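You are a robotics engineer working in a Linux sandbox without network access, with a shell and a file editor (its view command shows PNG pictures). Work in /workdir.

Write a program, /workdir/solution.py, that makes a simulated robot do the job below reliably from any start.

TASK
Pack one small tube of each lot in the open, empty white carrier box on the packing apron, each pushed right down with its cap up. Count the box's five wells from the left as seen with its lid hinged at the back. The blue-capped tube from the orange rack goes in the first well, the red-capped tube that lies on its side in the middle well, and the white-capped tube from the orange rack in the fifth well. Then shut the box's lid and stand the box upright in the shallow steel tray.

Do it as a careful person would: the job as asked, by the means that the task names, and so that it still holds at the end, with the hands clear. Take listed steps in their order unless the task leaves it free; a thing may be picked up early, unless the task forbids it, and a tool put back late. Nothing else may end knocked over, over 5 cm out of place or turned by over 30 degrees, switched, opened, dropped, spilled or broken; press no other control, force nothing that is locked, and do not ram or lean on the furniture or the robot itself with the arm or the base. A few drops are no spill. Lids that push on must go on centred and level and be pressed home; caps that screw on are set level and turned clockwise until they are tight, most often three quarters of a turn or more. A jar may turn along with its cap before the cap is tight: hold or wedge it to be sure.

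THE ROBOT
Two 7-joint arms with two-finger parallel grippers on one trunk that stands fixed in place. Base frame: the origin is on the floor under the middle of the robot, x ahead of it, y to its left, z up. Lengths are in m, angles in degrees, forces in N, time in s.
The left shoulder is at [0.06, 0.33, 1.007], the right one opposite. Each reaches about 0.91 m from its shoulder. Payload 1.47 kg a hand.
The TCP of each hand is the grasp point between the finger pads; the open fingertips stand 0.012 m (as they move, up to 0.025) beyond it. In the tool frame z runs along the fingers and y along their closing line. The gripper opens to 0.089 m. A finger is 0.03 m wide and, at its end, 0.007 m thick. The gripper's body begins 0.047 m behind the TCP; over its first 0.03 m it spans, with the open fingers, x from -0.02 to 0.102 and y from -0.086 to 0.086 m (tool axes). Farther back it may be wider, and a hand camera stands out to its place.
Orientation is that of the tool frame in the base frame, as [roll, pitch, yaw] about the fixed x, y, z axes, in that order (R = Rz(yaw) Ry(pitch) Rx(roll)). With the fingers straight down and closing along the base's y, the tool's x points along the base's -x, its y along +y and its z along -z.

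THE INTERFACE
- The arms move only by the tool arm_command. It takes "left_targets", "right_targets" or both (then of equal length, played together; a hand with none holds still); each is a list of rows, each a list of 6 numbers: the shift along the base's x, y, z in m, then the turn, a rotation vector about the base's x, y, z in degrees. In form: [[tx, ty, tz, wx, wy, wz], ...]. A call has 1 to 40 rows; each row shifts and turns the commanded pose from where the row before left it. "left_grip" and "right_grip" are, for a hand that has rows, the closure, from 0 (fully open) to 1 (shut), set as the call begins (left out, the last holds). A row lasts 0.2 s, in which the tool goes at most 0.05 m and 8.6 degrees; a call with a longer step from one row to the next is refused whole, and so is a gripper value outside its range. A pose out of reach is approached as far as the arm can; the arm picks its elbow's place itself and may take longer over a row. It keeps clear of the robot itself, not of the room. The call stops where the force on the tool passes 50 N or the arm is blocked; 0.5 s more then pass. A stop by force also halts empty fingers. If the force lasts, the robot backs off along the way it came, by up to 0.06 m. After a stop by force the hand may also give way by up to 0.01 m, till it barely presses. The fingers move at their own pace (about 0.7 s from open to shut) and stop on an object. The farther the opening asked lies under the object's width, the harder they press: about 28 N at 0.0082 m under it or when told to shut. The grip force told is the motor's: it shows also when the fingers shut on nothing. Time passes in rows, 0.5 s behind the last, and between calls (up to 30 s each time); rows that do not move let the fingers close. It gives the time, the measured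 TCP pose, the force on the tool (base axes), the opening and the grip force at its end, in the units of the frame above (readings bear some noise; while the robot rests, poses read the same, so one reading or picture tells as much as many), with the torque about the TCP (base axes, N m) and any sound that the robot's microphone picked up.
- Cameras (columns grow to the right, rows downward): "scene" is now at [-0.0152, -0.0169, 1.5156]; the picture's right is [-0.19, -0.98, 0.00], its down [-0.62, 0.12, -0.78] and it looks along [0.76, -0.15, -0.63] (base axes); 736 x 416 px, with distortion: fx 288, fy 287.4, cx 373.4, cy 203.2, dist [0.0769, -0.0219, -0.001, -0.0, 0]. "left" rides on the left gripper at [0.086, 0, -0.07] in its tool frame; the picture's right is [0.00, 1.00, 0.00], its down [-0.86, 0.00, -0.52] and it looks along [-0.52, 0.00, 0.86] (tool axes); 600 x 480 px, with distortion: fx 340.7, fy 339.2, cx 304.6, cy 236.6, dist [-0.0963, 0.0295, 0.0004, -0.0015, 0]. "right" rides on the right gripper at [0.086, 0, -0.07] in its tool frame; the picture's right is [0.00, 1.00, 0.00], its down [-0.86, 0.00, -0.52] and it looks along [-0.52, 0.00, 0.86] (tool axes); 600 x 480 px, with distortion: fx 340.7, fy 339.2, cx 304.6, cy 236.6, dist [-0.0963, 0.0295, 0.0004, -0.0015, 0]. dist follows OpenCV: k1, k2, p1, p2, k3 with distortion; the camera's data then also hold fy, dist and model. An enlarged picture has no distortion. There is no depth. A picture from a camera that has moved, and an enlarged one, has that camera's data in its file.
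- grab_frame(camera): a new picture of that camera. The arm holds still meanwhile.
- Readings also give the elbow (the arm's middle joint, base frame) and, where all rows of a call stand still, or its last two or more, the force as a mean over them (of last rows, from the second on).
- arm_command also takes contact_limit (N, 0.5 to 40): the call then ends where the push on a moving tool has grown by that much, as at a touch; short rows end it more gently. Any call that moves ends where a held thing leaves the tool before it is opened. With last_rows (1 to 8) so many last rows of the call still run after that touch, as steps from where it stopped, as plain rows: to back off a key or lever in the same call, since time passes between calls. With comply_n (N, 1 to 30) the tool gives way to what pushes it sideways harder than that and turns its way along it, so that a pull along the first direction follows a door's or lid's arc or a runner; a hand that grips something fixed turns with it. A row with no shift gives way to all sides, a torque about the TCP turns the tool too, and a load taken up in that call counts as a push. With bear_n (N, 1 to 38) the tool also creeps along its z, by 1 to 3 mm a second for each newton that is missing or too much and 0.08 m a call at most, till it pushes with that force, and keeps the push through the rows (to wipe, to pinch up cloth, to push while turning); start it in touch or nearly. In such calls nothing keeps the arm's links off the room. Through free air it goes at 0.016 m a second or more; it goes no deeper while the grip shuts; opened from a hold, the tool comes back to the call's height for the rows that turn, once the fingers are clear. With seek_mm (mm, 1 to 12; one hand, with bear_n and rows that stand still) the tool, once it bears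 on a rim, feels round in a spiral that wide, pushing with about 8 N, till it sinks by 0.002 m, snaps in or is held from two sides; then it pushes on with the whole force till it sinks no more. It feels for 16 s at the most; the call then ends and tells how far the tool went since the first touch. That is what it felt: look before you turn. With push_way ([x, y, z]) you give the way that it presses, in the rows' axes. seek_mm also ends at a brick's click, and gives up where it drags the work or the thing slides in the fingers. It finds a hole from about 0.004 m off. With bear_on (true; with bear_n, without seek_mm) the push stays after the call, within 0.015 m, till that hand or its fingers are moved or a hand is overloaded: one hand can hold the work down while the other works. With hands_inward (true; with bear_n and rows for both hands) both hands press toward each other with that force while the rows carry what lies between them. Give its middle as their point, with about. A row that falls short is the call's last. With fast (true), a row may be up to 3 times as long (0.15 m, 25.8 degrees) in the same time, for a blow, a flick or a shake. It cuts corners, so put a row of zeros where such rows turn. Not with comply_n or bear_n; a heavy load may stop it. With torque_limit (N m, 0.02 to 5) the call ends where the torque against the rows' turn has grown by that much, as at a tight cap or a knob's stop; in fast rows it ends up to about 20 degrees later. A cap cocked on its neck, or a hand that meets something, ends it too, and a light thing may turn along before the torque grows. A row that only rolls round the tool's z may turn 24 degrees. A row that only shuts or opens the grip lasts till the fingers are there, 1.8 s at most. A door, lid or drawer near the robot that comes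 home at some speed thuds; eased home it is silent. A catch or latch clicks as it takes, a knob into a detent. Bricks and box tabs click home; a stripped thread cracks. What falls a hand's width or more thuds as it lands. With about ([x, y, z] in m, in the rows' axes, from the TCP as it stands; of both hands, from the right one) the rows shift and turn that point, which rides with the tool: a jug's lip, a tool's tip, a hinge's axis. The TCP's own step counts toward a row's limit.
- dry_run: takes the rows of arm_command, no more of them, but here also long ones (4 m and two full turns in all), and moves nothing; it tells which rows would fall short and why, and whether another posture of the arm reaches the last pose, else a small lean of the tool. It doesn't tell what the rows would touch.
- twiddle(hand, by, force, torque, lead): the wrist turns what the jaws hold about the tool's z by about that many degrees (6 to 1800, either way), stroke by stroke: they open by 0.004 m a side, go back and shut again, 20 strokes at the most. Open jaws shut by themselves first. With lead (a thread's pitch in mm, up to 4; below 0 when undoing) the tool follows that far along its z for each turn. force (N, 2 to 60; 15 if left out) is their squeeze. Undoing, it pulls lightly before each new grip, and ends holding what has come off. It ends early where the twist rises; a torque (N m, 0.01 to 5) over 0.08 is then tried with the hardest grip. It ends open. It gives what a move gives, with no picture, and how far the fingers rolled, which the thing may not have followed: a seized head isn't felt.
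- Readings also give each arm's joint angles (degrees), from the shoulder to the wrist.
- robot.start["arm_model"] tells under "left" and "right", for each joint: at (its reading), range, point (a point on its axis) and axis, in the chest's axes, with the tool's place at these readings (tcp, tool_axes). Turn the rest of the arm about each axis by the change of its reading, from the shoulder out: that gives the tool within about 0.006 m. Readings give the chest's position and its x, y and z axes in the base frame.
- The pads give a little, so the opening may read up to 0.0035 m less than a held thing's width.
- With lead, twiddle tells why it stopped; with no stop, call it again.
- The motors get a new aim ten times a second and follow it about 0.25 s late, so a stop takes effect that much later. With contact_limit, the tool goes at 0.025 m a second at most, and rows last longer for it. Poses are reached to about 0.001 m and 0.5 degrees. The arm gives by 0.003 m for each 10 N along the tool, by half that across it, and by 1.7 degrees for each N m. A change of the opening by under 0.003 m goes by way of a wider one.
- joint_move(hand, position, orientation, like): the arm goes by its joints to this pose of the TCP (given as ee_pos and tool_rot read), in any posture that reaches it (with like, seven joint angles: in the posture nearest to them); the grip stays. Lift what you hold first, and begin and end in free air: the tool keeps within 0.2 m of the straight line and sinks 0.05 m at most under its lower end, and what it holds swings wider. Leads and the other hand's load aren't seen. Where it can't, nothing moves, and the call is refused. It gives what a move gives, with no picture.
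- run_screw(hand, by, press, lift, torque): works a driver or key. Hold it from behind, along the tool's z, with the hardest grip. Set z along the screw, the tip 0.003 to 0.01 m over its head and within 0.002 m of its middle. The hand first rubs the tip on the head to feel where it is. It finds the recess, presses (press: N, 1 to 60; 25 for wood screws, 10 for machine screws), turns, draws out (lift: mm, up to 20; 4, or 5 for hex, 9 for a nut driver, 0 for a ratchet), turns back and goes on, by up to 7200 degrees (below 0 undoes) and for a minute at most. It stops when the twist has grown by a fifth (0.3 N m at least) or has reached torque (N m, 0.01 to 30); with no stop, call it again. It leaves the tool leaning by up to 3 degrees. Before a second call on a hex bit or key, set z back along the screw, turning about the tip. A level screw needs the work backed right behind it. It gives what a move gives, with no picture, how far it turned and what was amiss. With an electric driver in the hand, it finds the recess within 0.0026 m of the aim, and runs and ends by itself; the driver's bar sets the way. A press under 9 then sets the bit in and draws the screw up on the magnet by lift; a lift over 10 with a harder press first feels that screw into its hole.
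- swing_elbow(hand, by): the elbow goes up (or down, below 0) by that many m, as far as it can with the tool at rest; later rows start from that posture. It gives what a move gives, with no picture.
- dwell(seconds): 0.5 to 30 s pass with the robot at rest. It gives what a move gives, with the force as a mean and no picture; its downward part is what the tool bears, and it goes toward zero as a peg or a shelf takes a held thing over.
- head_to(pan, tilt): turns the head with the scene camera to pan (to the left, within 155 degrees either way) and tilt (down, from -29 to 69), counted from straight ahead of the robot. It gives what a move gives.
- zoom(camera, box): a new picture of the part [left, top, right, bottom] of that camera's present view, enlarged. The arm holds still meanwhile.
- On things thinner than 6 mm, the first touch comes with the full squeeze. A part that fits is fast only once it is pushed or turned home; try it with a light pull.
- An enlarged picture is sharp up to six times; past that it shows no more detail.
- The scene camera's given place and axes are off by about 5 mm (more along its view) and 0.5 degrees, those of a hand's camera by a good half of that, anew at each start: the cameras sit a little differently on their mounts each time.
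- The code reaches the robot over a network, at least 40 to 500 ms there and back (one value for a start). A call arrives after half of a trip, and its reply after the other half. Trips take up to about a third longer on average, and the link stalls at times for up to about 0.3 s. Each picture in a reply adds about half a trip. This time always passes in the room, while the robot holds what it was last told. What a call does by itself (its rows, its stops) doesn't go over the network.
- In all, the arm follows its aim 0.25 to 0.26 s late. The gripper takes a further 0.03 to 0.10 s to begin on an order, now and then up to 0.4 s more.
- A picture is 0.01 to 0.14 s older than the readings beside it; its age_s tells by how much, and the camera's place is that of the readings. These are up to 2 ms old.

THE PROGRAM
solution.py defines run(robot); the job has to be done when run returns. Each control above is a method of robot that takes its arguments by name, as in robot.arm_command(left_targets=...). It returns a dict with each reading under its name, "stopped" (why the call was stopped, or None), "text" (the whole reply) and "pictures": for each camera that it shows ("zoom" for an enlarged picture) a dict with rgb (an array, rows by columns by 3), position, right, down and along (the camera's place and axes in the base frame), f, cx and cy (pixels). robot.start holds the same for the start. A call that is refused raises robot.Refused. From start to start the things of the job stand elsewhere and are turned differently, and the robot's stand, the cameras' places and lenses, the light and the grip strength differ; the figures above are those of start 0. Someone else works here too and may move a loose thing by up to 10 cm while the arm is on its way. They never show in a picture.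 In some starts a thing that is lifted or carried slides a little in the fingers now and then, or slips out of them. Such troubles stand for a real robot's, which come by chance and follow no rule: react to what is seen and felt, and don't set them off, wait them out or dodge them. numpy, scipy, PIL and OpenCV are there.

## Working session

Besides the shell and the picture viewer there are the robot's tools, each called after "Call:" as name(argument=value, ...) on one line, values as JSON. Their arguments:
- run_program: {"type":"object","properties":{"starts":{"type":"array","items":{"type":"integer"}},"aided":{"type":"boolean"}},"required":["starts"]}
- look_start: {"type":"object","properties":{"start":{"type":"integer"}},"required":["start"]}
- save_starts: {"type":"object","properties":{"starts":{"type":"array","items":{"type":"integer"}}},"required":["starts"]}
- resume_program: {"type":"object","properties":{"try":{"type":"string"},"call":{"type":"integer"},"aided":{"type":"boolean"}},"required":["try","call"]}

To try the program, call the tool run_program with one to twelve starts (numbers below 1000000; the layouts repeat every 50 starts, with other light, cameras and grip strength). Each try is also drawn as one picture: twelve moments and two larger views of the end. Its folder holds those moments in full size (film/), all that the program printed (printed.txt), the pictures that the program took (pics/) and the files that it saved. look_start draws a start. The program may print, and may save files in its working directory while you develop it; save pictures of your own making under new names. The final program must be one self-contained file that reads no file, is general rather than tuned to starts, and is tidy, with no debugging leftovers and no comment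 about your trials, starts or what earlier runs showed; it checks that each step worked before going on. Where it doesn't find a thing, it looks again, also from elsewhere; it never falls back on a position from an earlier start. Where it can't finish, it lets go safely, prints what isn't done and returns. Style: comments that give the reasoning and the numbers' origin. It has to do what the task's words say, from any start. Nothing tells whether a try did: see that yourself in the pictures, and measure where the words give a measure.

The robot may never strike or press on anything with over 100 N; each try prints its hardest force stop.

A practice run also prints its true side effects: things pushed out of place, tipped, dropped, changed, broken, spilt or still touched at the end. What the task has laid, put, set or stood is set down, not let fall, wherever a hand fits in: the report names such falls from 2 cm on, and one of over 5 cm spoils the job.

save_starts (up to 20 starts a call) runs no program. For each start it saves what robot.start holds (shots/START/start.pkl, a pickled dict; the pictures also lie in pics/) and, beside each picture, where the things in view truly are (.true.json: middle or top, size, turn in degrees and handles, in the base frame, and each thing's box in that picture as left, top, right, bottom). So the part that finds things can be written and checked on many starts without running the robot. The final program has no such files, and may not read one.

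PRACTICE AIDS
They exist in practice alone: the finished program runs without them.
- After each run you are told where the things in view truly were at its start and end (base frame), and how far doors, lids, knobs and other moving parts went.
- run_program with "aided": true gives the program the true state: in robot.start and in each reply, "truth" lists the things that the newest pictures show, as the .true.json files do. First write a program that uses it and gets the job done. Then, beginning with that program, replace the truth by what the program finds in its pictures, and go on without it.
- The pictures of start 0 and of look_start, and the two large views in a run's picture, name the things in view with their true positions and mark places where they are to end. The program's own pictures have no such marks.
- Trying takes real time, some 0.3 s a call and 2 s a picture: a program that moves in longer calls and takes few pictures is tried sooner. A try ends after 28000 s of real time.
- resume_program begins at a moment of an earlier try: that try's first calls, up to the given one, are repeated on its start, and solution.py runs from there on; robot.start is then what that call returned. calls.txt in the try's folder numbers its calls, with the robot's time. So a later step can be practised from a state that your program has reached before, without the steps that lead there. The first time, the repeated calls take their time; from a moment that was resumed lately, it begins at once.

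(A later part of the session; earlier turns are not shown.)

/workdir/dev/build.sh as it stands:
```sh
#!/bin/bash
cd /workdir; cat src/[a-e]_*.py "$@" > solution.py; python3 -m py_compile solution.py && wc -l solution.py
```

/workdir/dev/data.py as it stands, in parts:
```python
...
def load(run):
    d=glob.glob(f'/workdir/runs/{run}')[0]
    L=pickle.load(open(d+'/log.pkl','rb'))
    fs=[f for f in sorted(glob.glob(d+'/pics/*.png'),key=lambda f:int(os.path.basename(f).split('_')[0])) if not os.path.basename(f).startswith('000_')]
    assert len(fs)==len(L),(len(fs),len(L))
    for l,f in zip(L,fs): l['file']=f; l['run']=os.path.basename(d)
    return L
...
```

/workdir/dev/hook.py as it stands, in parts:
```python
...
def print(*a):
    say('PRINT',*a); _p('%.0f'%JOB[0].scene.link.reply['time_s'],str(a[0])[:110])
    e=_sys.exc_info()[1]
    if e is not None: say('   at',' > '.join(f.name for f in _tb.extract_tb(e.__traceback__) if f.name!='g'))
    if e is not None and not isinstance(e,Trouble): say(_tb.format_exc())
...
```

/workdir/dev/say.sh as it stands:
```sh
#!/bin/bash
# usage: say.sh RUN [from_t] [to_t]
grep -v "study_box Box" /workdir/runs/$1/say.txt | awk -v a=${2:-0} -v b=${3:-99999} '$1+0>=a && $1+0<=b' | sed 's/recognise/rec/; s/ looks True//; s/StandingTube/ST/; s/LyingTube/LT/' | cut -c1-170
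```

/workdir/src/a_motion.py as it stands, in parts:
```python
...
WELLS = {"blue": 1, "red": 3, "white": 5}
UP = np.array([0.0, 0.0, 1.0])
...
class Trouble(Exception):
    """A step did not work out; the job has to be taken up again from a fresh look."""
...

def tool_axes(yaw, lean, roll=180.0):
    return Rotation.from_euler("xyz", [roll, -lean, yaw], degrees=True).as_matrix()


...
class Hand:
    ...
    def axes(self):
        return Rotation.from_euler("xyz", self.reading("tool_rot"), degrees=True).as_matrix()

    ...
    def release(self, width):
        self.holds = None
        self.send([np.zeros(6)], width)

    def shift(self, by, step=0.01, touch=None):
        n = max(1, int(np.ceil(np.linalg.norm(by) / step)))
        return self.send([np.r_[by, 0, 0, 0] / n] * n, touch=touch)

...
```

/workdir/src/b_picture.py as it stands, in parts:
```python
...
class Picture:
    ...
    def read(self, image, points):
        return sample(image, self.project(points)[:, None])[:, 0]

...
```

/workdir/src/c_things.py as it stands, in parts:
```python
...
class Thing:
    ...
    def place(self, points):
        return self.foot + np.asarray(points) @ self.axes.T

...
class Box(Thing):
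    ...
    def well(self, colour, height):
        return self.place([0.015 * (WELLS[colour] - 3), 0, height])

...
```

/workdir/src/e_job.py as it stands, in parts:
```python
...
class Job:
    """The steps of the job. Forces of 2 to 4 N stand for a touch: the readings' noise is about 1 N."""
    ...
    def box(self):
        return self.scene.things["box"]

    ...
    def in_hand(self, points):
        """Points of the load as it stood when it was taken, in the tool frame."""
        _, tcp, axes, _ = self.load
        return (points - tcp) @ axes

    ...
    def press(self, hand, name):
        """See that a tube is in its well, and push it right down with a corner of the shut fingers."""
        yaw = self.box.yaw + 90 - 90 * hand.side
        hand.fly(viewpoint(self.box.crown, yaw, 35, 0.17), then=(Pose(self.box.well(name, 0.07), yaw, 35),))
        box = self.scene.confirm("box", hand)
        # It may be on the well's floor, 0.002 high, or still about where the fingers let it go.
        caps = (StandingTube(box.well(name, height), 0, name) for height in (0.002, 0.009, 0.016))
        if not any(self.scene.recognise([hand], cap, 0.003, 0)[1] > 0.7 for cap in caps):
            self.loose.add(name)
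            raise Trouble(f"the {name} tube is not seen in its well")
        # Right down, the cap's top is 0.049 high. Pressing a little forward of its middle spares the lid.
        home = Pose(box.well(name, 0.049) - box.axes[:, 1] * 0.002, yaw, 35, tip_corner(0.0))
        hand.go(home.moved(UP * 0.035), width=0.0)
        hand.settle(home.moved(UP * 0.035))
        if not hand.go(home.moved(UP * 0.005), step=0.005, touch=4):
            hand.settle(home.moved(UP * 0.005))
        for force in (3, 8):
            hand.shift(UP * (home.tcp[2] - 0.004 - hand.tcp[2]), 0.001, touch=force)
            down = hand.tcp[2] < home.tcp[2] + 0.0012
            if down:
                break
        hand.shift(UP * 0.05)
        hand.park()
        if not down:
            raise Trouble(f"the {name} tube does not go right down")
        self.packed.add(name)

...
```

```bash
cd /workdir; cat runs/026_start62/printed.txt; dev/say.sh 026_start62 560 740 | tail -50; grep -n "" runs/026_start62/calls.txt | awk 'NR%12==0' | tail -25 | cut -c1-140
```

```text
205 Trouble: the right hand lost what it held
528 Trouble: the right hand lost what it held
642 Trouble: the right hand lost what it held
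643 Trouble: the left arm was stopped: stopped in row 1 (right hand): the held thing left the tool; the commanded 
715 Trouble: the white tube is not seen in its well
903 Trouble: not found: white tube
1120 Trouble: not found: white tube
1377 Trouble: not found: white tube
1607 Trouble: not found: white tube
1643 Not done: the white-capped tube is not packed; the lid is not known to be shut; the box is not known to stand 
 578.0 studied right table 0.8205 [ 1.94  0.41 -5.99] [-0.32  0.13  0.02] err [ 0.28 -0.61] -0.3 tilt 0 z 0.845
 600.4 PICK white
 605.0    #117 pick/confirm/rec ST white [0.604, -0.082, 0.821] 0 share 0.95 n1 err [-0.01 -0.3 ] 106.0 tilt 0 z 0.843
 607.4    #118 pick/confirm/rec ST white [0.605, -0.082, 0.821] 0 share 0.91 n1 err [ 0.79 -0.27] 106.0 tilt 0 z 0.843
 615.0    took right white opening 0.0127 yaw 16 lean 30 twist -8
 615.0 INSERT right
 625.2    #120 insert/confirm/rec Box box [0.626, -0.159, 0.821] -90 share 0.94 n2 err [ 0.38 -0.29] 0.1 tilt 0 z 0.845
 628.4 bottom [-15.53  -0.19  57.69] change [-0.56 -0.21  0.48]
 636.8    touch right insert z 0.9114 [-0.2, 0.8, -0.3]
 639.6    #124 insert/confirm/rec Box box [0.626, -0.159, 0.821] -90 share 0.93 n2 err [ 0.29 -0.23] 0.1 tilt 0 z 0.845
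 642.2 STOP stopped in row 3 (right hand): the held thing left the tool; the commanded pose is now the measured one
 642.2 PRINT Trouble: the right hand lost what it held
 642.2    at attempt > work > insert > go > send
 642.2 CLEAR_UP
 643.0 STOP stopped in row 1 (right hand): the held thing left the tool; the commanded pose is now the measured one
 643.0 PRINT Trouble: the left arm was stopped: stopped in row 1 (right hand): the held thing left the tool; the commanded pose is now the measured one
 643.0    at attempt > withdraw > release > send
 660.2    #127 survey/rec Rack rack [0.769, -0.161, 0.82] 90 share 0.98 n1 err [-1.16 -1.02] 179.8 tilt 0 z 0.831
 660.2    #128 survey/rec Tray tray [0.529, 0.029, 0.821] -19 share 0.98 n1 err [0.59 1.7 ] 178.9 tilt 0 z 0.828
 660.2    #129 survey/rec Box box [0.715, -0.192, 0.821] 90 share 0.70 looks False n1 err [ 88.76 -32.97] 178.9 tilt 0 z 0.845
 660.2    #130 survey/rec Box box [0.715, -0.104, 0.821] 91 share 0.60 looks False n1 err [89.16 55.23] 179.5 tilt 0 z 0.845
 660.2    #131 survey/rec Box box [0.627, -0.159, 0.821] -90 share 1.00 n1 err [ 0.86 -0.33] -0.6 tilt 0 z 0.845
 685.5 studied right table 0.8205 [ 1.36  0.38 -6.36] [-0.32  0.32 -0.07] err [ 0.67 -0.44] -0.5 tilt 0 z 0.845
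 708.5 PRESS left white
 714.6    #137 press/confirm/rec Box box [0.627, -0.159, 0.821] -89 share 1.00 n1 err [ 0.76 -0.3 ] 0.1 tilt 0 z 0.845
 714.6    #138 press/rec ST white [0.625, -0.187, 0.823] 0 share 0.50 n1 err [15.03  6.65] 129.0 tilt 1 z 0.844
 714.6    #139 press/rec ST white [0.628, -0.186, 0.83] 0 share 0.34 n1 err [17.74  8.12] 129.0 tilt 1 z 0.844
 714.6    #140 press/rec ST white [0.628, -0.186, 0.837] 0 share 0.50 n1 err [17.71  8.16] 129.0 tilt 1 z 0.844
 714.6 PRINT Trouble: the white tube is not seen in its well
 714.6    at attempt > work > press
 714.6 CLEAR_UP
 731.7    #143 survey/rec Rack rack [0.768, -0.162, 0.82] -90 share 0.93 n1 err [-1.54 -1.65] -0.2 tilt 0 z 0.831
 731.7    #144 survey/rec Tray tray [0.528, 0.028, 0.82] -19 share 1.00 n1 err [-0.03  1.44] 179.0 tilt 0 z 0.828
 731.7    #145 survey/rec Box box [0.714, -0.193, 0.821] 90 share 0.72 looks False n1 err [ 88.47 -33.62] 179.0 tilt 0 z 0.845
 731.7    #146 survey/rec Box box [0.715, -0.104, 0.821] 91 share 0.57 looks False n1 err [89.03 55.39] 179.6 tilt 0 z 0.845
 731.7    #147 survey/rec Box box [0.626, -0.16, 0.821] -90 share 1.00 n1 err [ 0.44 -0.88] -0.5 tilt 0 z 0.845
 731.7    #149 survey/rec ST white [0.762, -0.156, 0.824] 0 share 0.25 looks False n1 err [152.44  37.79] 129.0 tilt 1 z 0.844
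 731.7    #150 survey/rec ST white [0.762, -0.132, 0.824] 0 share 0.20 looks False n1 err [152.13  61.9 ] 129.0 tilt 1 z 0.844
 731.7    #151 survey/rec ST white [0.772, -0.179, 0.824] 0 share 0.23 looks False n1 err [161.5   15.39] 129.0 tilt 1 z 0.844
 731.7    #152 survey/rec ST white [0.705, -0.097, 0.821] 0 share 0.14 n1 err [94.61 96.96] 129.0 tilt 1 z 0.844
 731.7    #153 survey/rec ST white [0.482, 0.088, 0.821] 0 share 0.27 n1 err [-127.91  282.19] 129.0 tilt 1 z 0.844
 731.7    #154 survey/rec ST white [0.705, -0.152, 0.821] 0 share 0.11 n1 err [94.99 41.53] 129.0 tilt 1 z 0.844
 731.7    #155 survey/rec ST white [0.709, -0.176, 0.821] 0 share 0.23 n1 err [98.85 18.36] 129.0 tilt 1 z 0.844
 731.7    #156 survey/rec ST white [0.474, -0.352, 0.821] 0 share 0.00 n1 err [-135.93 -158.21] 129.0 tilt 1 z 0.844
 731.7    #157 survey/rec ST white [0.473, -0.314, 0.821] 0 share 0.02 n1 err [-136.79 -120.43] 129.0 tilt 1 z 0.844
 731.7    #158 survey/rec ST white [0.703, -0.534, 0.821] 0 share 0.30 n1 err [  93.37 -339.65] 129.0 tilt 1 z 0.844
 731.7    #159 survey/rec LT white [0.764, -0.152, 0.843] 45 share 0.31 looks False n1 err [154.12  42.48] 173.8 tilt 1 z 0.844
 731.7    #160 survey/rec LT white [0.764, -0.202, 0.843] 45 share 0.29 looks False n1 err [154.02  -8.03] 173.9 tilt 1 z 0.844
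 731.7    #161 survey/rec LT white [0.73, -0.207, 0.843] 91 share 0.60 looks False n1 err [120.46 -12.52] -139.9 tilt 1 z 0.844
 731.7    #162 survey/rec LT white [0.764, -0.126, 0.843] 45 share 0.31 looks False n1 err [154.13  68.12] 174.2 tilt 1 z 0.844
732:732 1185.0 s zoom
744:744 1203.1 s arm_command
756:756 1211.2 s zoom
768:768 1226.8 s zoom
780:780 1246.0 s zoom
792:792 1271.9 s zoom
804:804 1300.6 s zoom
816:816 1328.8 s zoom
828:828 1346.2 s zoom
840:840 1361.7 s zoom
852:852 1378.6 s zoom
864:864 1402.1 s zoom
876:876 1421.8 s grab_frame
888:888 1431.6 s zoom
900:900 1450.0 s joint_move
912:912 1460.5 s zoom
924:924 1477.9 s arm_command
936:936 1494.7 s zoom
948:948 1515.3 s zoom
960:960 1536.7 s zoom
972:972 1563.3 s zoom
984:984 1577.5 s zoom
996:996 1591.1 s zoom
1008:1008 1609.9 s zoom
1020:1020 1637.3 s arm_command
```

View /workdir/runs/026_start62/film.png

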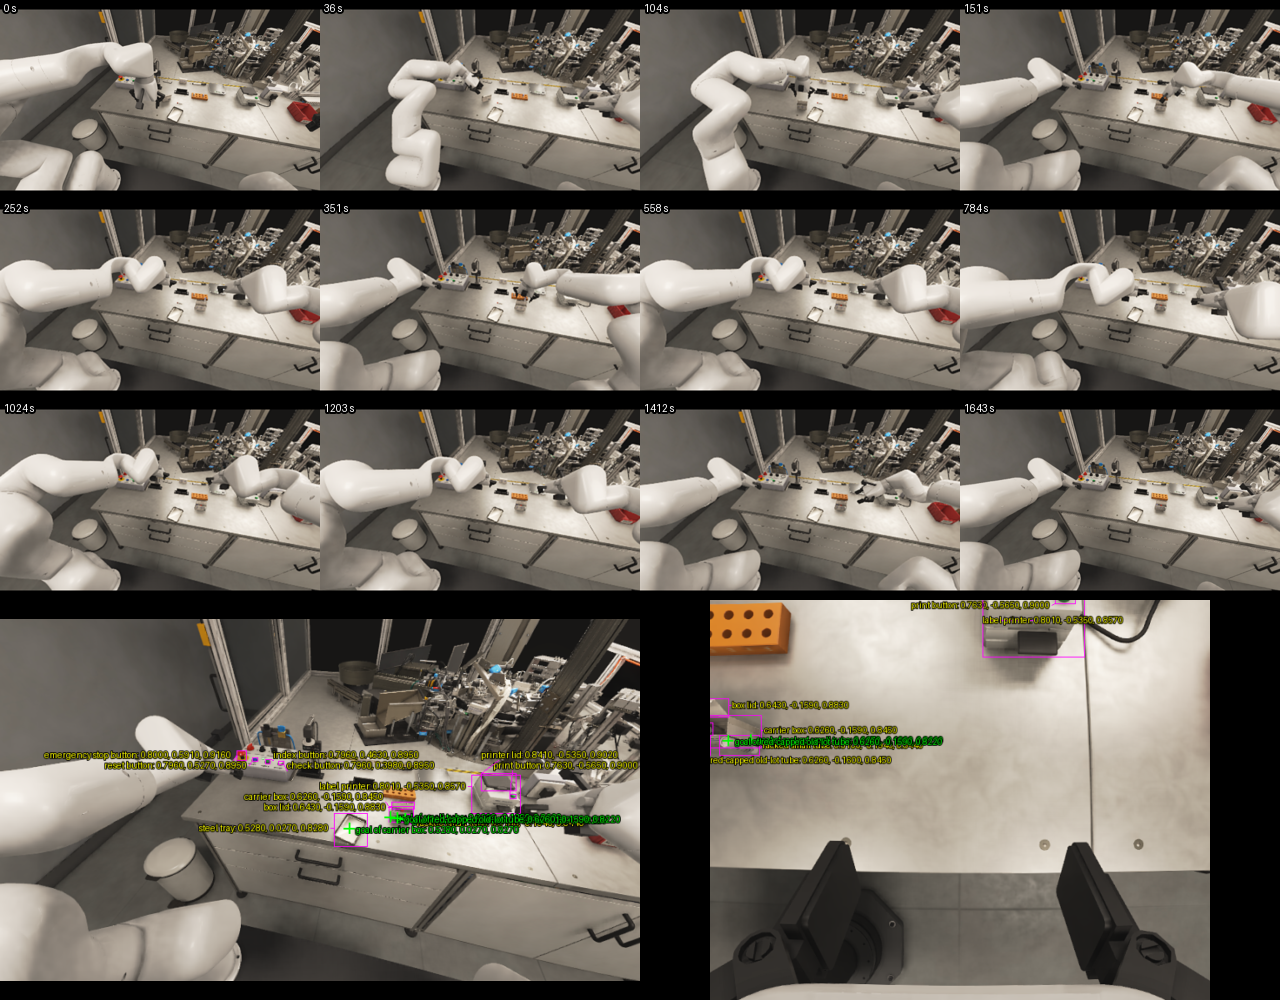

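```bash
cd /workdir; grep -n "" runs/026_start62/calls.txt | awk '$2+0>=705 && $2+0<=733' | cut -c1-100; ls shots; grep -l "robot.start" dev/*.py; python3 - <<'E'
import pickle
s=pickle.load(open('shots/0/start.pkl','rb')); print(s.keys()); print(s['pictures']['left'].keys())
E
```

```text
397:397 706.2 s arm_command
398:398 708.5 s joint_move
399:399 713.5 s arm_command
400:400 714.6 s dwell
401:401 714.6 s zoom
402:402 715.2 s zoom
403:403 715.6 s zoom
404:404 716.0 s zoom
405:405 717.8 s arm_command
406:406 719.5 s arm_command
407:407 720.3 s arm_command
408:408 723.1 s joint_move
409:409 723.9 s arm_command
410:410 725.4 s arm_command
411:411 727.8 s joint_move
412:412 728.6 s arm_command
413:413 730.6 s joint_move
414:414 731.7 s dwell
415:415 731.8 s grab_frame
416:416 732.0 s grab_frame
0
1
10
11
12
13
14
15
16
17
18
19
2
3
4
5
6
7
8
9
dev/aided1.py
dev/aided2.py
dev/base.py
dev/collect.py
dev/ex1.py
dev/ex10.py
dict_keys(['stopped', 'text', 'time_s', 'left_ee_pos', 'left_tool_rot', 'left_contact_force', 'left_torque', 'left_opening', 'left_grip_force', 'left_joint angles', 'left_elbow', 'right_ee_pos', 'right_tool_rot', 'right_contact_force', 'right_torque', 'right_opening', 'right_grip_force', 'right_joint angles', 'right_elbow', 'chest position', 'chest axes', 'head pan, tilt', 'pictures', 'arm_model'])
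dict_keys(['position', 'right', 'down', 'along', 'f', 'cx', 'cy', 'fy', 'dist', 'model', 'age_s', 'rgb'])
```

```bash
cd /workdir; cat > dev/resume.py <<'E'

# ---- resume hook ----
_run=run
def run(robot):
    st=robot.start
    if 'arm_model' not in st or 'left' not in st.get('pictures',{}):
        s0=pickle.load(open('/workdir/shots/12/start.pkl','rb')) if 'arm_model' not in st else st
        st['arm_model']=s0['arm_model']; st.setdefault('pictures',{})
        for h in('left','right'): st['pictures'][h]=robot.grab_frame(camera=h)['pictures'][h]
    oi=Job.__init__
    def init(s,r):
        oi(s,r); s.loose=set(LOOSE); s.packed=set(WELLS)-s.loose
    Job.__init__=init
    _run(robot)
E
python3 - <<'E'
import pickle,numpy as np
s=pickle.load(open('/workdir/shots/12/start.pkl','rb'))
am={h:{k:np.round(np.array(v,float),5).tolist() for k,v in s['arm_model'][h].items() if k in('at','range','point','axis','tcp','tool_axes')} for h in('left','right')}
t=open('/workdir/dev/resume.py').read().replace("s0=pickle.load(open('/workdir/shots/12/start.pkl','rb')) if","s0={'arm_model':%r} if"%am)
open('/workdir/dev/resume.py','w').write(t)
E
echo 'LOOSE=["white"]' > /tmp/l.py; sed -i 's/cap, 0.003, 0)\[1\] > 0.7 for cap/cap, 0.003, 0)[1] > LIKELY for cap/' src/e_job.py; dev/build.sh dev/hook.py dev/resume.py /tmp/l.py
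```

```text
1734 solution.py
```

Call:
resume_program(try="026_start62", call=408, aided=true)

```text
start 62: the program ran to its end; ended at 1268 s after 264 calls; force stops 0; side effects: none; picture: runs/027_start62/film.png
truly, at the start (base frame, m): small tube middle [0.757, -0.186, 0.846], turned -90.0 degrees; first well of the carrier box in dial pocket 4 top [0.689, 0.098, 0.822], turned 123.0 degrees; racked small tube middle [0.757, -0.108, 0.846], turned -90.0 degrees; last well of the carrier box in dial pocket 4 top [0.657, 0.148, 0.822], turned 123.0 degrees; red-capped old-lot tube middle [0.653, 0.003, 0.826], turned 0.0 degrees; middle well of the carrier box in dial pocket 4 top [0.673, 0.123, 0.822], turned 123.0 degrees; box lid middle [0.659, 0.114, 0.883], turned to 120.0 degrees (shut 0.0, open 115.0); carrier box middle [0.673, 0.123, 0.845], turned 123.0 degrees; steel tray middle [0.528, 0.027, 0.828], turned 162.0 degrees; print button middle [0.763, -0.565, 0.9], slid to -0.0 (shut 0.0, open 0.004)
truly, at the end (base frame, m): small tube middle [0.555, 0.019, 0.849], turned 143.0 degrees; racked small tube middle [0.499, 0.039, 0.849], turned 176.0 degrees; last well of the carrier box in dial pocket 4 top [0.499, 0.038, 0.826], turned 161.0 degrees; red-capped old-lot tube middle [0.527, 0.029, 0.849], turned -130.0 degrees; middle well of the carrier box in dial pocket 4 top [0.528, 0.028, 0.826], turned 161.0 degrees; box lid middle [0.528, 0.031, 0.875], turned to 0.0 degrees (shut 0.0, open 115.0); carrier box middle [0.528, 0.028, 0.849], turned 161.0 degrees; steel tray middle [0.528, 0.027, 0.828], turned 162.0 degrees; print button middle [0.763, -0.565, 0.9], slid to -0.0 (shut 0.0, open 0.004); index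 button middle [0.796, 0.463, 0.895], slid to -0.0 (shut 0.0, open 0.004); check button middle [0.796, 0.398, 0.895], slid to -0.0 (shut 0.0, open 0.004); reset button middle [0.796, 0.527, 0.895], slid to -0.0 (shut 0.0, open 0.004); emergency stop button middle [0.8, 0.591, 0.916], slid to 0.0 (shut 0.0, open 0.007); label printer middle [0.801, -0.535, 0.857], turned -90.0 degrees; printer lid middle [0.841, -0.535, 0.902], turned to -0.0 degrees (shut 0.0, open 105.0); feeder switch middle [0.886, 0.463, 0.901], turned to 0.0 degrees (shut 0.0, open 90.0)
truly, parts that move: box lid turns from 0 (shut) to 115 (open) degrees: 120 at the start, -0 to 120.2 on the way, 0 at the end; print button slides from 0 (shut) to 4 (open) mm: -0 at the start, -0 to -0 on the way, -0 at the end; check button slides from 0 (shut) to 4 (open) mm: -0 at the start, -0 to -0 on the way, -0 at the end; top drawer slides from 0 (shut) to 340 (open) mm: 0 at the start, 0 to 0 on the way, 0 at the end; check scale tare button slides from 0 (shut) to 2 (open) mm: -0 at the start, -0 to -0 on the way, -0 at the end; printer lid turns from 0 (shut) to 105 (open) degrees: -0 at the start, -0 to -0 on the way, -0 at the end; box lid turns from 0 (shut) to 115 (open) degrees: 120 at the start, 120 to 120 on the way, 120 at the end; box lid turns from 0 (shut) to 115 (open) degrees: -0 at the start, -0 to -0 on the way, -0 at the end
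1268 Done: the three tubes are packed, and the shut box stands in the tray.
```

```bash
cd /workdir; dev/say.sh 027_start62 | grep -v "survey/rec" | cut -c1-150 | head -70
```

```text
 723.1 edge 0.4630681818181818
 968.2 studied right table 0.8198 [ 1.99  0.6  -5.82] [-0.27  0.11 -0.09] err [0.17 0.37] -0.4 tilt 0 z 0.845
 968.2 MOVE box
1002.5    #84 stage/move/confirm/rec Box box [0.627, -0.16, 0.82] -91 share 0.95 n1 err [0.23 0.21] -0.5 tilt 0 z 0.845
1010.7    took right box opening 0.0786 yaw -1 lean 12 twist -17
1015.8    SET_DOWN right [0.639, 0.02, 0.867] yaw 0 lean 12 twist -31 [16.8, 40.5, 22.4, 80.5, -26.0, 53.6, 47.2]
1017.7    touch right set_down z 0.8671 [0.1, 0.3, 0.2]
1021.4    #85 stage/move/confirm/rec Box box [0.646, 0.02, 0.82] -90 share 0.95 n1 err [ 0.23 -0.35] 0.0 tilt 0 z 0.845
1045.8 studied left table 0.8198 [2.42 1.85 4.26] [-0.06  0.2   0.04] err [ 0.26 -0.37] 0.5 tilt 0 z 0.845
1080.5 PICK white
1080.5 LAY_READY white
1080.5 MOVE white
1087.3    #91 pick/lay_ready/move/confirm/rec LT white [0.623, -0.088, 0.82] 142 share 0.82 n1 err [-0.42 -0.19] -90.6 tilt 88 z 0.826
1097.9    touch right take z 0.8449 [-0.4, -0.3, 0.3]
1099.9    took right white opening 0.0100 yaw 322 lean 0 twist -61
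1104.0    SET_DOWN right [0.627, -0.088, 0.844] yaw 270 lean 0 twist -113 [3.9, 37.1, 25.2, 86.9, -17.2, 59.9, 123.2]
1106.2    touch right set_down z 0.8456 [0.3, -0.3, 0.2]
1109.8    #92 pick/lay_ready/move/confirm/rec LT white [0.627, -0.09, 0.82] 89 share 0.87 n1 err [ 0.16 -0.09] -91.6 tilt 88 z 0.826
1119.7    #93 pick/confirm/rec LT white [0.627, -0.09, 0.82] 90 share 0.82 n1 err [ 0.22 -0.36] -91.4 tilt 88 z 0.826
1123.0    #94 pick/confirm/rec LT white [0.627, -0.09, 0.82] 90 share 0.80 n1 err [ 0.07 -0.35] -91.4 tilt 88 z 0.826
1128.5    touch right take z 0.8454 [-0.2, 0.1, 0.3]
1130.5    took right white opening 0.0124 yaw 90 lean 60 twist 69
1130.5 INSERT right
1143.8    #96 insert/confirm/rec Box box [0.646, 0.02, 0.82] -89 share 0.91 n2 err [ 0.43 -0.09] 0.5 tilt 0 z 0.845
1147.3 bottom [ 7.    0.69 58.37] change [-1.42  0.74  1.09]
1162.1 PRESS left white
1165.1    #99 press/confirm/rec Box box [0.646, 0.02, 0.82] -89 share 1.00 n1 err [0.48 0.03] 0.6 tilt 0 z 0.845
1165.1    #100 press/rec ST white [0.646, -0.01, 0.822] 0 share 0.90 n1 err [0.31 0.12] 74.0 tilt 0 z 0.845
1174.2    touch left press z 0.8976 [1.0, 0.4, 0.6]
1179.6 SHUT_LID
1183.8    #101 shut_lid/confirm/rec Box box [0.647, 0.02, 0.82] -89 share 1.00 n1 err [ 0.61 -0.37] 0.6 tilt 0 z 0.845
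1193.5    took left box opening 0.0215 yaw -89 lean 55 twist -65
1207.6    touch right shut_lid z 0.8992 [-0.4, 0.1, 1.9]
1219.9 STAND_IN_TRAY
1225.1    #102 stand_in_tray/confirm/rec Tray tray [0.529, 0.027, 0.82] -19 share 1.00 n1 err [ 0.87 -0.12] 179.2 tilt 0 z 0.828
1225.1 MOVE box
1229.5    #103 stand_in_tray/move/confirm/rec ShutBox box [0.647, 0.02, 0.82] -90 share 1.00 n1 err [ 0.37 -0.42] -0.1 tilt 0 z 0.845
1238.0    took right box opening 0.0215 yaw 90 lean 15 twist 60
1246.7    #104 stand_in_tray/move/confirm/rec Tray tray [0.528, 0.028, 0.82] -19 share 0.88 n1 err [-0.22  0.53] 179.0 tilt 0 z 0.828
1246.7    SET_DOWN right [0.523, 0.029, 0.876] yaw 341 lean 15 twist -57 [42.2, 20.3, -0.2, 102.8, -17.0, 50.9, 70.5]
1251.5    touch right set_down z 0.8775 [0.0, -0.4, -0.3]
1255.4    #105 stand_in_tray/move/confirm/rec ShutBox box [0.527, 0.028, 0.824] 161 share 0.98 n1 err [-0.6   0.37] -0.3 tilt 0 z 0.849
1264.4    #106 stand_in_tray/confirm/rec Tray tray [0.527, 0.027, 0.82] -19 share 1.00 n1 err [-0.95  0.29] 179.2 tilt 0 z 0.828
1264.4    #107 stand_in_tray/confirm/rec ShutBox box [0.527, 0.028, 0.824] 161 share 1.00 n1 err [-0.6   0.35] -0.2 tilt 0 z 0.849
1267.8 PRINT Done: the three tubes are packed, and the shut box stands in the tray.
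```

View /workdir/runs/027_start62/film.png

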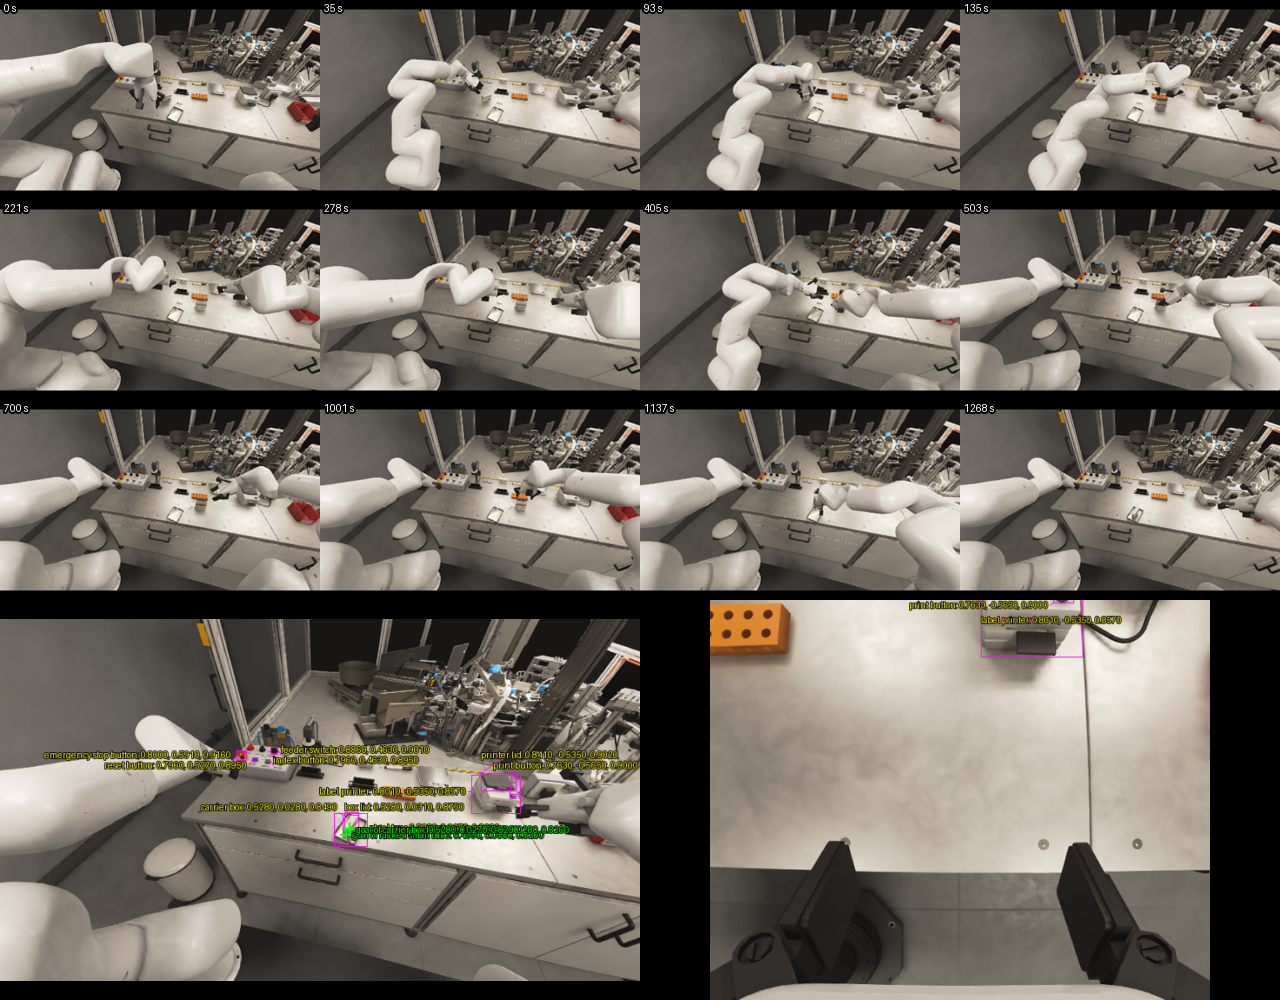

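```bash
cd /workdir; dev/say.sh 027_start62 | grep "survey/rec" | awk '{ for(i=1;i<=NF;i++) if($i=="share") s=$(i+1); if (s>0.5) print }' | cut -c1-150 | head -40; dev/say.sh 027_start62 | grep -c "survey/rec"
```

```text
 723.1    #2 survey/rec Rack rack [0.772, -0.158, 0.816] -90 share 0.79 n1 err [2.37 1.57] -0.3 tilt 0 z 0.831
 723.1    #3 survey/rec Tray tray [0.532, 0.034, 0.811] -19 share 1.00 n1 err [4.14 7.09] 179.2 tilt 0 z 0.828
 723.1    #4 survey/rec Box box [0.631, -0.157, 0.815] -90 share 1.00 n1 err [3.73 3.45] -0.4 tilt 0 z 0.845
 723.1    #10 survey/rec LT white [0.631, -0.097, 0.805] -41 share 0.60 n1 err [ 8.34 -8.83] 86.0 tilt 88 z 0.826
 723.1    #12 survey/rec ST white [0.63, -0.127, 0.816] 0 share 0.83 looks False n1 err [  7.48 -39.42] 127.0 tilt 88 z 0.826
 778.7    #31 survey/rec LT white [0.637, -0.096, 0.802] -40 share 0.64 n1 err [13.83 -7.58] 87.5 tilt 88 z 0.826
 778.7    #38 survey/rec ST white [0.609, -0.108, 0.82] 0 share 0.57 n1 err [-14.08 -19.63] 127.0 tilt 88 z 0.826
 829.8    #56 survey/rec LT white [0.796, -0.017, 0.808] 90 share 0.69 n1 err [173.05  70.8 ] -143.2 tilt 88 z 0.826
 923.0    #75 survey/rec LT white [0.788, -0.044, 0.808] 89 share 0.51 n1 err [165.32  43.78] -143.8 tilt 88 z 0.826
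 923.0    #78 survey/rec LT white [0.627, -0.089, 0.813] 142 share 0.87 n1 err [ 4.33 -1.26] -90.7 tilt 88 z 0.826
68
```

```bash
cd /workdir; cat > dev/inject.py <<'E'

# ---- staged faults, to exercise the recovery paths ----
DONE=set()
_carry=Job.carry
def carry(s,hand,goal,levels):
    _carry(s,hand,goal,levels)
    caller=_sys._getframe(1).f_code.co_name; t=s.load[0]
    if caller=='put_down': return
    key=(caller,t.name,type(t).__name__)
    if key in DONE: return
    DONE.add(key)
    if key==('insert','white','StandingTube'):
        bottom=s.in_hand(t.ends)[1]
        hand.shift((s.box.well('white',0.004)-s.box.axes[:,1]*0.0195)-hand.place(bottom),0.003,touch=3)
        hand.shift(-UP*0.01,0.001,touch=2); hand.release(0.024); hand.shift(UP*0.06-s.box.axes[:,1]*0.02)
        s.loose.add('white')
        raise Trouble('staged: white stands against the box')
    if key in FAULTS: raise Trouble(f'staged: {key}')
Job.carry=carry
FAULTS=[('insert','blue','StandingTube'),('insert','red','LyingTube'),('move','box','Box'),('move','box','ShutBox')]
E
dev/build.sh dev/hook.py dev/inject.py
```

```text
1739 solution.py
```

Call:
run_program(starts=[52,55,57], aided=true)

```text
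start 52: the program ran to its end; ended at 1249 s after 624 calls; force stops 0; side effects: none; picture: runs/028_start52/film.png
truly, at the start (base frame, m): small tube middle [0.807, -0.186, 0.846], turned -90.0 degrees; first well of the carrier box in dial pocket 4 top [0.683, 0.077, 0.822], turned 56.0 degrees; racked small tube middle [0.807, -0.108, 0.846], turned -90.0 degrees; last well of the carrier box in dial pocket 4 top [0.717, 0.127, 0.822], turned 56.0 degrees; red-capped old-lot tube middle [0.703, 0.003, 0.826], turned 0.0 degrees; middle well of the carrier box in dial pocket 4 top [0.7, 0.102, 0.822], turned 56.0 degrees; box lid middle [0.686, 0.111, 0.883], turned to 120.0 degrees (shut 0.0, open 115.0); carrier box middle [0.7, 0.102, 0.845], turned 56.0 degrees; steel tray middle [0.632, -0.402, 0.828], turned 54.0 degrees
truly, at the end (base frame, m): first well of the carrier box in dial pocket 4 top [0.649, -0.378, 0.826], turned -126.0 degrees; last well of the carrier box in dial pocket 4 top [0.613, -0.426, 0.826], turned -126.0 degrees; middle well of the carrier box in dial pocket 4 top [0.631, -0.402, 0.826], turned -126.0 degrees; box lid middle [0.629, -0.401, 0.875], turned to 0.1 degrees (shut 0.0, open 115.0); carrier box middle [0.631, -0.402, 0.849], turned -126.0 degrees; steel tray middle [0.632, -0.402, 0.828], turned 54.0 degrees; index button middle [0.845, 0.463, 0.895], slid to -0.0 (shut 0.0, open 0.004); check button middle [0.845, 0.399, 0.895], slid to -0.0 (shut 0.0, open 0.004); reset button middle [0.845, 0.527, 0.895], slid to -0.0 (shut 0.0, open 0.004); emergency stop button middle [0.85, 0.591, 0.916], slid to 0.0 (shut 0.0, open 0.007); label printer middle [0.851, -0.535, 0.857], turned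 -90.0 degrees; printer lid middle [0.891, -0.535, 0.902], turned to -0.0 degrees (shut 0.0, open 105.0)
truly, parts that move: box lid turns from 0 (shut) to 115 (open) degrees: 120 at the start, -0 to 120.3 on the way, 0.1 at the end; print button slides from 0 (shut) to 4 (open) mm: -0 at the start, -0 to -0 on the way, -0 at the end; printer lid turns from 0 (shut) to 105 (open) degrees: -0 at the start, -0 to -0 on the way, -0 at the end; box lid turns from 0 (shut) to 115 (open) degrees: 120 at the start, 120 to 120 on the way, 120 at the end; top drawer slides from 0 (shut) to 340 (open) mm: 0 at the start, 0 to 0 on the way, 0 at the end; check button slides from 0 (shut) to 4 (open) mm: -0 at the start, -0 to -0 on the way, -0 at the end; box lid turns from 0 (shut) to 115 (open) degrees: -0 at the start, -0 to -0 on the way, -0 at the end; index button slides from 0 (shut) to 4 (open) mm: -0 at the start, -0 to -0 on the way, -0 at the end
114 Trouble: staged: ('move', 'box', 'Box')
341 Trouble: the right hand lost what it held
458 Trouble: staged: ('insert', 'blue', 'StandingTube')
663 Trouble: staged: ('insert', 'red', 'LyingTube')
677 Trouble: the left hand lost what it held
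890 Trouble: staged: white stands against the box
1145 Trouble: staged: ('move', 'box', 'ShutBox')
1248 Done: the three tubes are packed, and the shut box stands in the tray.

start 55: the program ran to its end; ended at 1091 s after 584 calls; force stops 0; side effects: none; picture: runs/028_start55/film.png
truly, at the start (base frame, m): small tube middle [0.757, -0.236, 0.846], turned -90.0 degrees; first well of the carrier box in dial pocket 4 top [0.662, 0.06, 0.822], turned 42.0 degrees; racked small tube middle [0.757, -0.158, 0.846], turned -90.0 degrees; last well of the carrier box in dial pocket 4 top [0.706, 0.1, 0.822], turned 42.0 degrees; red-capped old-lot tube middle [0.653, -0.047, 0.826], turned 0.0 degrees; middle well of the carrier box in dial pocket 4 top [0.684, 0.08, 0.822], turned 42.0 degrees; box lid middle [0.673, 0.093, 0.883], turned to 120.0 degrees (shut 0.0, open 115.0); carrier box middle [0.684, 0.08, 0.845], turned 42.0 degrees; steel tray middle [0.559, -0.09, 0.828], turned 98.0 degrees
truly, at the end (base frame, m): first well of the carrier box in dial pocket 4 top [0.553, -0.06, 0.826], turned -82.0 degrees; last well of the carrier box in dial pocket 4 top [0.561, -0.119, 0.826], turned -82.0 degrees; middle well of the carrier box in dial pocket 4 top [0.557, -0.089, 0.826], turned -82.0 degrees; box lid middle [0.555, -0.09, 0.875], turned to 0.1 degrees (shut 0.0, open 115.0); carrier box middle [0.557, -0.089, 0.849], turned -82.0 degrees; steel tray middle [0.559, -0.09, 0.828], turned 98.0 degrees; reset button middle [0.796, 0.477, 0.895], slid to -0.0 (shut 0.0, open 0.004); index button middle [0.796, 0.413, 0.895], slid to -0.0 (shut 0.0, open 0.004); emergency stop button middle [0.8, 0.541, 0.916], slid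 to 0.0 (shut 0.0, open 0.007); print button middle [0.763, -0.615, 0.9], slid to -0.0 (shut 0.0, open 0.004); check button middle [0.796, 0.348, 0.895], slid to -0.0 (shut 0.0, open 0.004); label printer middle [0.801, -0.585, 0.857], turned -90.0 degrees; printer lid middle [0.841, -0.585, 0.902], turned to -0.0 degrees (shut 0.0, open 105.0); hood light switch middle [0.886, 0.477, 0.901], turned to 90.0 degrees (shut 0.0, open 90.0); feeder switch middle [0.886, 0.413, 0.901], turned to 0.0 degrees (shut 0.0, open 90.0); main switch middle [0.886, 0.541, 0.9], turned to 90.0 degrees (shut 0.0, open 90.0)
truly, parts that move: box lid turns from 0 (shut) to 115 (open) degrees: 120 at the start, -0 to 120.5 on the way, 0.1 at the end; check button slides from 0 (shut) to 4 (open) mm: -0 at the start, -0 to -0 on the way, -0 at the end; index button slides from 0 (shut) to 4 (open) mm: -0 at the start, -0 to -0 on the way, -0 at the end; printer lid turns from 0 (shut) to 105 (open) degrees: -0 at the start, -0 to -0 on the way, -0 at the end; check scale tare button slides from 0 (shut) to 2 (open) mm: -0 at the start, -0 to -0 on the way, -0 at the end; box lid turns from 0 (shut) to 115 (open) degrees: 120 at the start, 120 to 120 on the way, 120 at the end; top drawer slides from 0 (shut) to 340 (open) mm: 0 at the start, 0 to 0 on the way, 0 at the end; box lid turns from 0 (shut) to 115 (open) degrees: -0 at the start, -0 to -0 on the way, -0 at the end
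105 Trouble: staged: ('move', 'box', 'Box')
301 Trouble: staged: ('insert', 'blue', 'StandingTube')
542 Trouble: staged: ('insert', 'red', 'LyingTube')
733 Trouble: staged: white stands against the box
1001 Trouble: staged: ('move', 'box', 'ShutBox')
1091 Done: the three tubes are packed, and the shut box stands in the tray.

start 57: the program ran to its end; ended at 1167 s after 587 calls; force stops 0; side effects: none; picture: runs/028_start57/film.png
truly, at the start (base frame, m): small tube middle [0.807, -0.136, 0.846], turned -90.0 degrees; first well of the carrier box in dial pocket 4 top [0.7, 0.109, 0.822], turned 18.0 degrees; racked small tube middle [0.807, -0.058, 0.846], turned -90.0 degrees; last well of the carrier box in dial pocket 4 top [0.758, 0.127, 0.822], turned 18.0 degrees; red-capped old-lot tube middle [0.703, 0.053, 0.826], turned 0.0 degrees; middle well of the carrier box in dial pocket 4 top [0.729, 0.118, 0.822], turned 18.0 degrees; box lid middle [0.724, 0.134, 0.883], turned to 120.0 degrees (shut 0.0, open 115.0); carrier box middle [0.729, 0.118, 0.845], turned 18.0 degrees; steel tray middle [0.732, -0.267, 0.828], turned 159.0 degrees; reject bin middle [0.765, -0.81, 0.855], turned -94.0 degrees; print button middle [0.813, -0.515, 0.9], slid to -0.0 (shut 0.0, open 0.004); shipping carton left flap middle [0.762, -0.919, 0.904], turned to 7.0 degrees (shut -90.0, open 60.0)
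truly, at the end (base frame, m): first well of the carrier box in dial pocket 4 top [0.76, -0.277, 0.826], turned 159.0 degrees; last well of the carrier box in dial pocket 4 top [0.704, -0.256, 0.826], turned 159.0 degrees; middle well of the carrier box in dial pocket 4 top [0.732, -0.266, 0.826], turned 159.0 degrees; box lid middle [0.733, -0.264, 0.875], turned to 0.0 degrees (shut 0.0, open 115.0); carrier box middle [0.732, -0.266, 0.849], turned 159.0 degrees; steel tray middle [0.732, -0.267, 0.828], turned 159.0 degrees; print button middle [0.813, -0.515, 0.9], slid to -0.0 (shut 0.0, open 0.004); check button middle [0.846, 0.448, 0.895], slid to -0.0 (shut 0.0, open 0.004); index button middle [0.846, 0.513, 0.895], slid to -0.0 (shut 0.0, open 0.004); reset button middle [0.846, 0.577, 0.895], slid to -0.0 (shut 0.0, open 0.004); label printer middle [0.851, -0.485, 0.857], turned -90.0 degrees; emergency stop button middle [0.85, 0.641, 0.916], slid to 0.0 (shut 0.0, open 0.007); printer lid middle [0.891, -0.485, 0.902], turned to -0.0 degrees (shut 0.0, open 105.0); label printer cord middle [0.845, -0.623, 0.831]
truly, parts that move: box lid turns from 0 (shut) to 115 (open) degrees: 120 at the start, -0 to 120.4 on the way, 0 at the end; print button slides from 0 (shut) to 4 (open) mm: -0 at the start, -0 to -0 on the way, -0 at the end; shipping carton left flap turns from -90 (shut) to 60 (open) degrees: 7 at the start, 7 to 7 on the way, 7 at the end; printer lid turns from 0 (shut) to 105 (open) degrees: -0 at the start, -0 to -0 on the way, -0 at the end; box lid turns from 0 (shut) to 115 (open) degrees: 120 at the start, 120 to 120 on the way, 120 at the end; top drawer slides from 0 (shut) to 340 (open) mm: 0 at the start, 0 to 0 on the way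, 0 at the end; box lid turns from 0 (shut) to 115 (open) degrees: -0 at the start, -0 to -0 on the way, -0 at the end; check button slides from 0 (shut) to 4 (open) mm: -0 at the start, -0 to -0 on the way, -0 at the end
116 Trouble: staged: ('move', 'box', 'Box')
352 Trouble: staged: ('insert', 'blue', 'StandingTube')
586 Trouble: staged: ('insert', 'red', 'LyingTube')
811 Trouble: staged: white stands against the box
1072 Trouble: staged: ('move', 'box', 'ShutBox')
1166 Done: the three tubes are packed, and the shut box stands in the tray.
```

```bash
cd /workdir; for r in 52 55 57; do echo == $r; t=$(grep "white stands" runs/028_start$r/say.txt | awk '{print int($1)}'); dev/say.sh 028_start$r $t $((t+200)) | awk '{ s=1; for(i=1;i<=NF;i++) if($i=="share") s=$(i+1); if (s>0.55) print }' | grep -v "Rack\|Tray\|looks False" | cut -c1-135 | head -18; done
```

```text
== 52
 890.2 PRINT Trouble: staged: white stands against the box
 890.2    at attempt > work > insert > carry
 890.2 CLEAR_UP
 908.1    #132 survey/rec Box box [0.681, -0.0, 0.82] -89 share 0.97 n1 err [0.48 0.75] 0.3 tilt 0 z 0.845
 908.1    #139 survey/rec ST white [0.66, -0.029, 0.82] 0 share 0.97 n1 err [0.37 1.37] 99.0 tilt 0 z 0.843
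 948.2 studied right table 0.8201 [ 0.04 -1.03 -2.84] [-0.04  0.04  0.07] err [0.6  0.34] 0.3 tilt 0 z 0.845
 948.2 MOVE box
 976.3    #145 stage/move/confirm/rec Box box [0.682, -0.001, 0.82] -89 share 0.93 n1 err [0.71 0.35] 0.4 tilt 0 z 0.845
 985.4    took left box opening 0.0786 yaw 1 lean 12 twist 30
 991.3    SET_DOWN left [0.654, 0.06, 0.867] yaw 0 lean 12 twist 24 [-1.3, 38.2, 35.2, 88.9, -33.7, 51.8, 45.7]
 993.2    touch left set_down z 0.8675 [0.6, -0.4, 0.2]
 997.6    #146 stage/move/confirm/rec Box box [0.66, 0.06, 0.82] -90 share 0.93 n1 err [ 0.14 -0.18] 0.2 tilt 0 z 0.845
1002.0 PICK white
1007.6    #147 pick/confirm/rec ST white [0.661, -0.03, 0.82] 0 share 0.86 n1 err [ 0.66 -0.06] 99.0 tilt 0 z 0.843
1011.1    #148 pick/confirm/rec ST white [0.661, -0.03, 0.82] 0 share 0.84 n1 err [ 0.68 -0.47] 99.0 tilt 0 z 0.843
1017.5    took right white opening 0.0129 yaw 19 lean 30 twist -8
1017.5 INSERT right
1028.4    #150 insert/confirm/rec Box box [0.661, 0.06, 0.82] -90 share 0.86 n2 err [0.54 0.25] 0.2 tilt 0 z 0.845
== 55
 733.0 PRINT Trouble: staged: white stands against the box
 733.0    at attempt > work > insert > carry
 733.0 CLEAR_UP
 749.3    #101 survey/rec Box box [0.633, 0.049, 0.82] -88 share 0.97 n1 err [-0.77 -0.2 ] -0.2 tilt 0 z 0.845
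 749.3    #107 survey/rec ST white [0.611, 0.019, 0.82] 0 share 0.72 n1 err [-1.62 -1.28] 96.0 tilt 0 z 0.843
 749.3    #108 survey/rec ST white [0.612, 0.019, 0.82] 0 share 0.69 n1 err [-0.84 -0.84] 96.0 tilt 0 z 0.843
 781.1    #130 survey/rec ST white [0.612, 0.019, 0.82] 0 share 0.84 n1 err [-0.54 -0.57] 96.0 tilt 0 z 0.843
 821.0 studied left table 0.8198 [ 1.32 -0.97 -6.54] [-0.08  0.19  0.01] err [-0.62 -0.23] -0.3 tilt 0 z 0.845
 821.0 MOVE box
 845.8    #136 stage/move/confirm/rec Box box [0.633, 0.049, 0.82] -88 share 0.80 n1 err [-0.62 -0.27] -0.3 tilt 0 z 0.845
 853.8    took left box opening 0.0784 yaw 2 lean 0 twist 28
 858.8    SET_DOWN left [0.628, 0.1, 0.867] yaw 0 lean 0 twist 22 [44.6, 36.1, -29.8, 86.9, 19.4, 62.1, 10.5]
 860.5    touch left set_down z 0.8680 [-1.2, -0.4, 0.0]
 864.5    #137 stage/move/confirm/rec Box box [0.633, 0.099, 0.82] -90 share 0.80 n1 err [-0.37 -0.27] -0.2 tilt 0 z 0.845
 868.2 PICK white
 873.1    #138 pick/confirm/rec ST white [0.613, 0.019, 0.82] 0 share 0.93 n1 err [-0.14 -0.79] 96.0 tilt 0 z 0.843
 876.5    #139 pick/confirm/rec ST white [0.613, 0.019, 0.82] 0 share 0.88 n1 err [-0.03 -0.75] 96.0 tilt 0 z 0.843
 881.5    took right white opening 0.0128 yaw 24 lean 30 twist -8
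== 57
 811.3 PRINT Trouble: staged: white stands against the box
 811.3    at attempt > work > insert > carry
 811.3 CLEAR_UP
 828.6    #110 survey/rec Box box [0.682, -0.039, 0.82] -90 share 1.00 n1 err [1.07 0.2 ] -0.5 tilt 0 z 0.845
 828.6    #118 survey/rec ST white [0.66, -0.069, 0.82] 0 share 0.90 n1 err [ 1.41 -0.11] 102.0 tilt 0 z 0.843
 872.2 studied right table 0.8199 [-1.19 -1.24 -4.72] [0.2  0.1  0.07] err [-0.48 -0.26] -0.6 tilt 0 z 0.845
 872.2 MOVE box
 898.4    #124 stage/move/confirm/rec Box box [0.68, -0.039, 0.82] -90 share 0.95 n1 err [-0.63 -0.15] -0.5 tilt 0 z 0.845
 907.4    took right box opening 0.0780 yaw 0 lean 12 twist -25
 912.9    SET_DOWN right [0.674, 0.01, 0.867] yaw 0 lean 12 twist -29 [31.6, 43.7, -1.4, 72.5, -6.4, 53.5, 34.1]
 914.6    touch right set_down z 0.8676 [-0.3, -0.4, 0.2]
 918.9    #125 stage/move/confirm/rec Box box [0.682, 0.01, 0.82] -90 share 0.95 n1 err [-0.32 -0.27] -0.4 tilt 0 z 0.845
 923.6 PICK white
 928.3    #126 pick/confirm/rec ST white [0.66, -0.069, 0.82] 0 share 0.83 n1 err [ 0.99 -0.42] 102.0 tilt 0 z 0.843
 932.3    #127 pick/confirm/rec ST white [0.659, -0.069, 0.82] 0 share 0.84 n1 err [ 0.09 -0.2 ] 102.0 tilt 0 z 0.843
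 939.8    took right white opening 0.0128 yaw 16 lean 30 twist -8
 939.8 INSERT right
 950.4    #129 insert/confirm/rec Box box [0.681, 0.01, 0.82] -90 share 1.00 n2 err [-0.5  -0.27] -0.2 tilt 0 z 0.845
```

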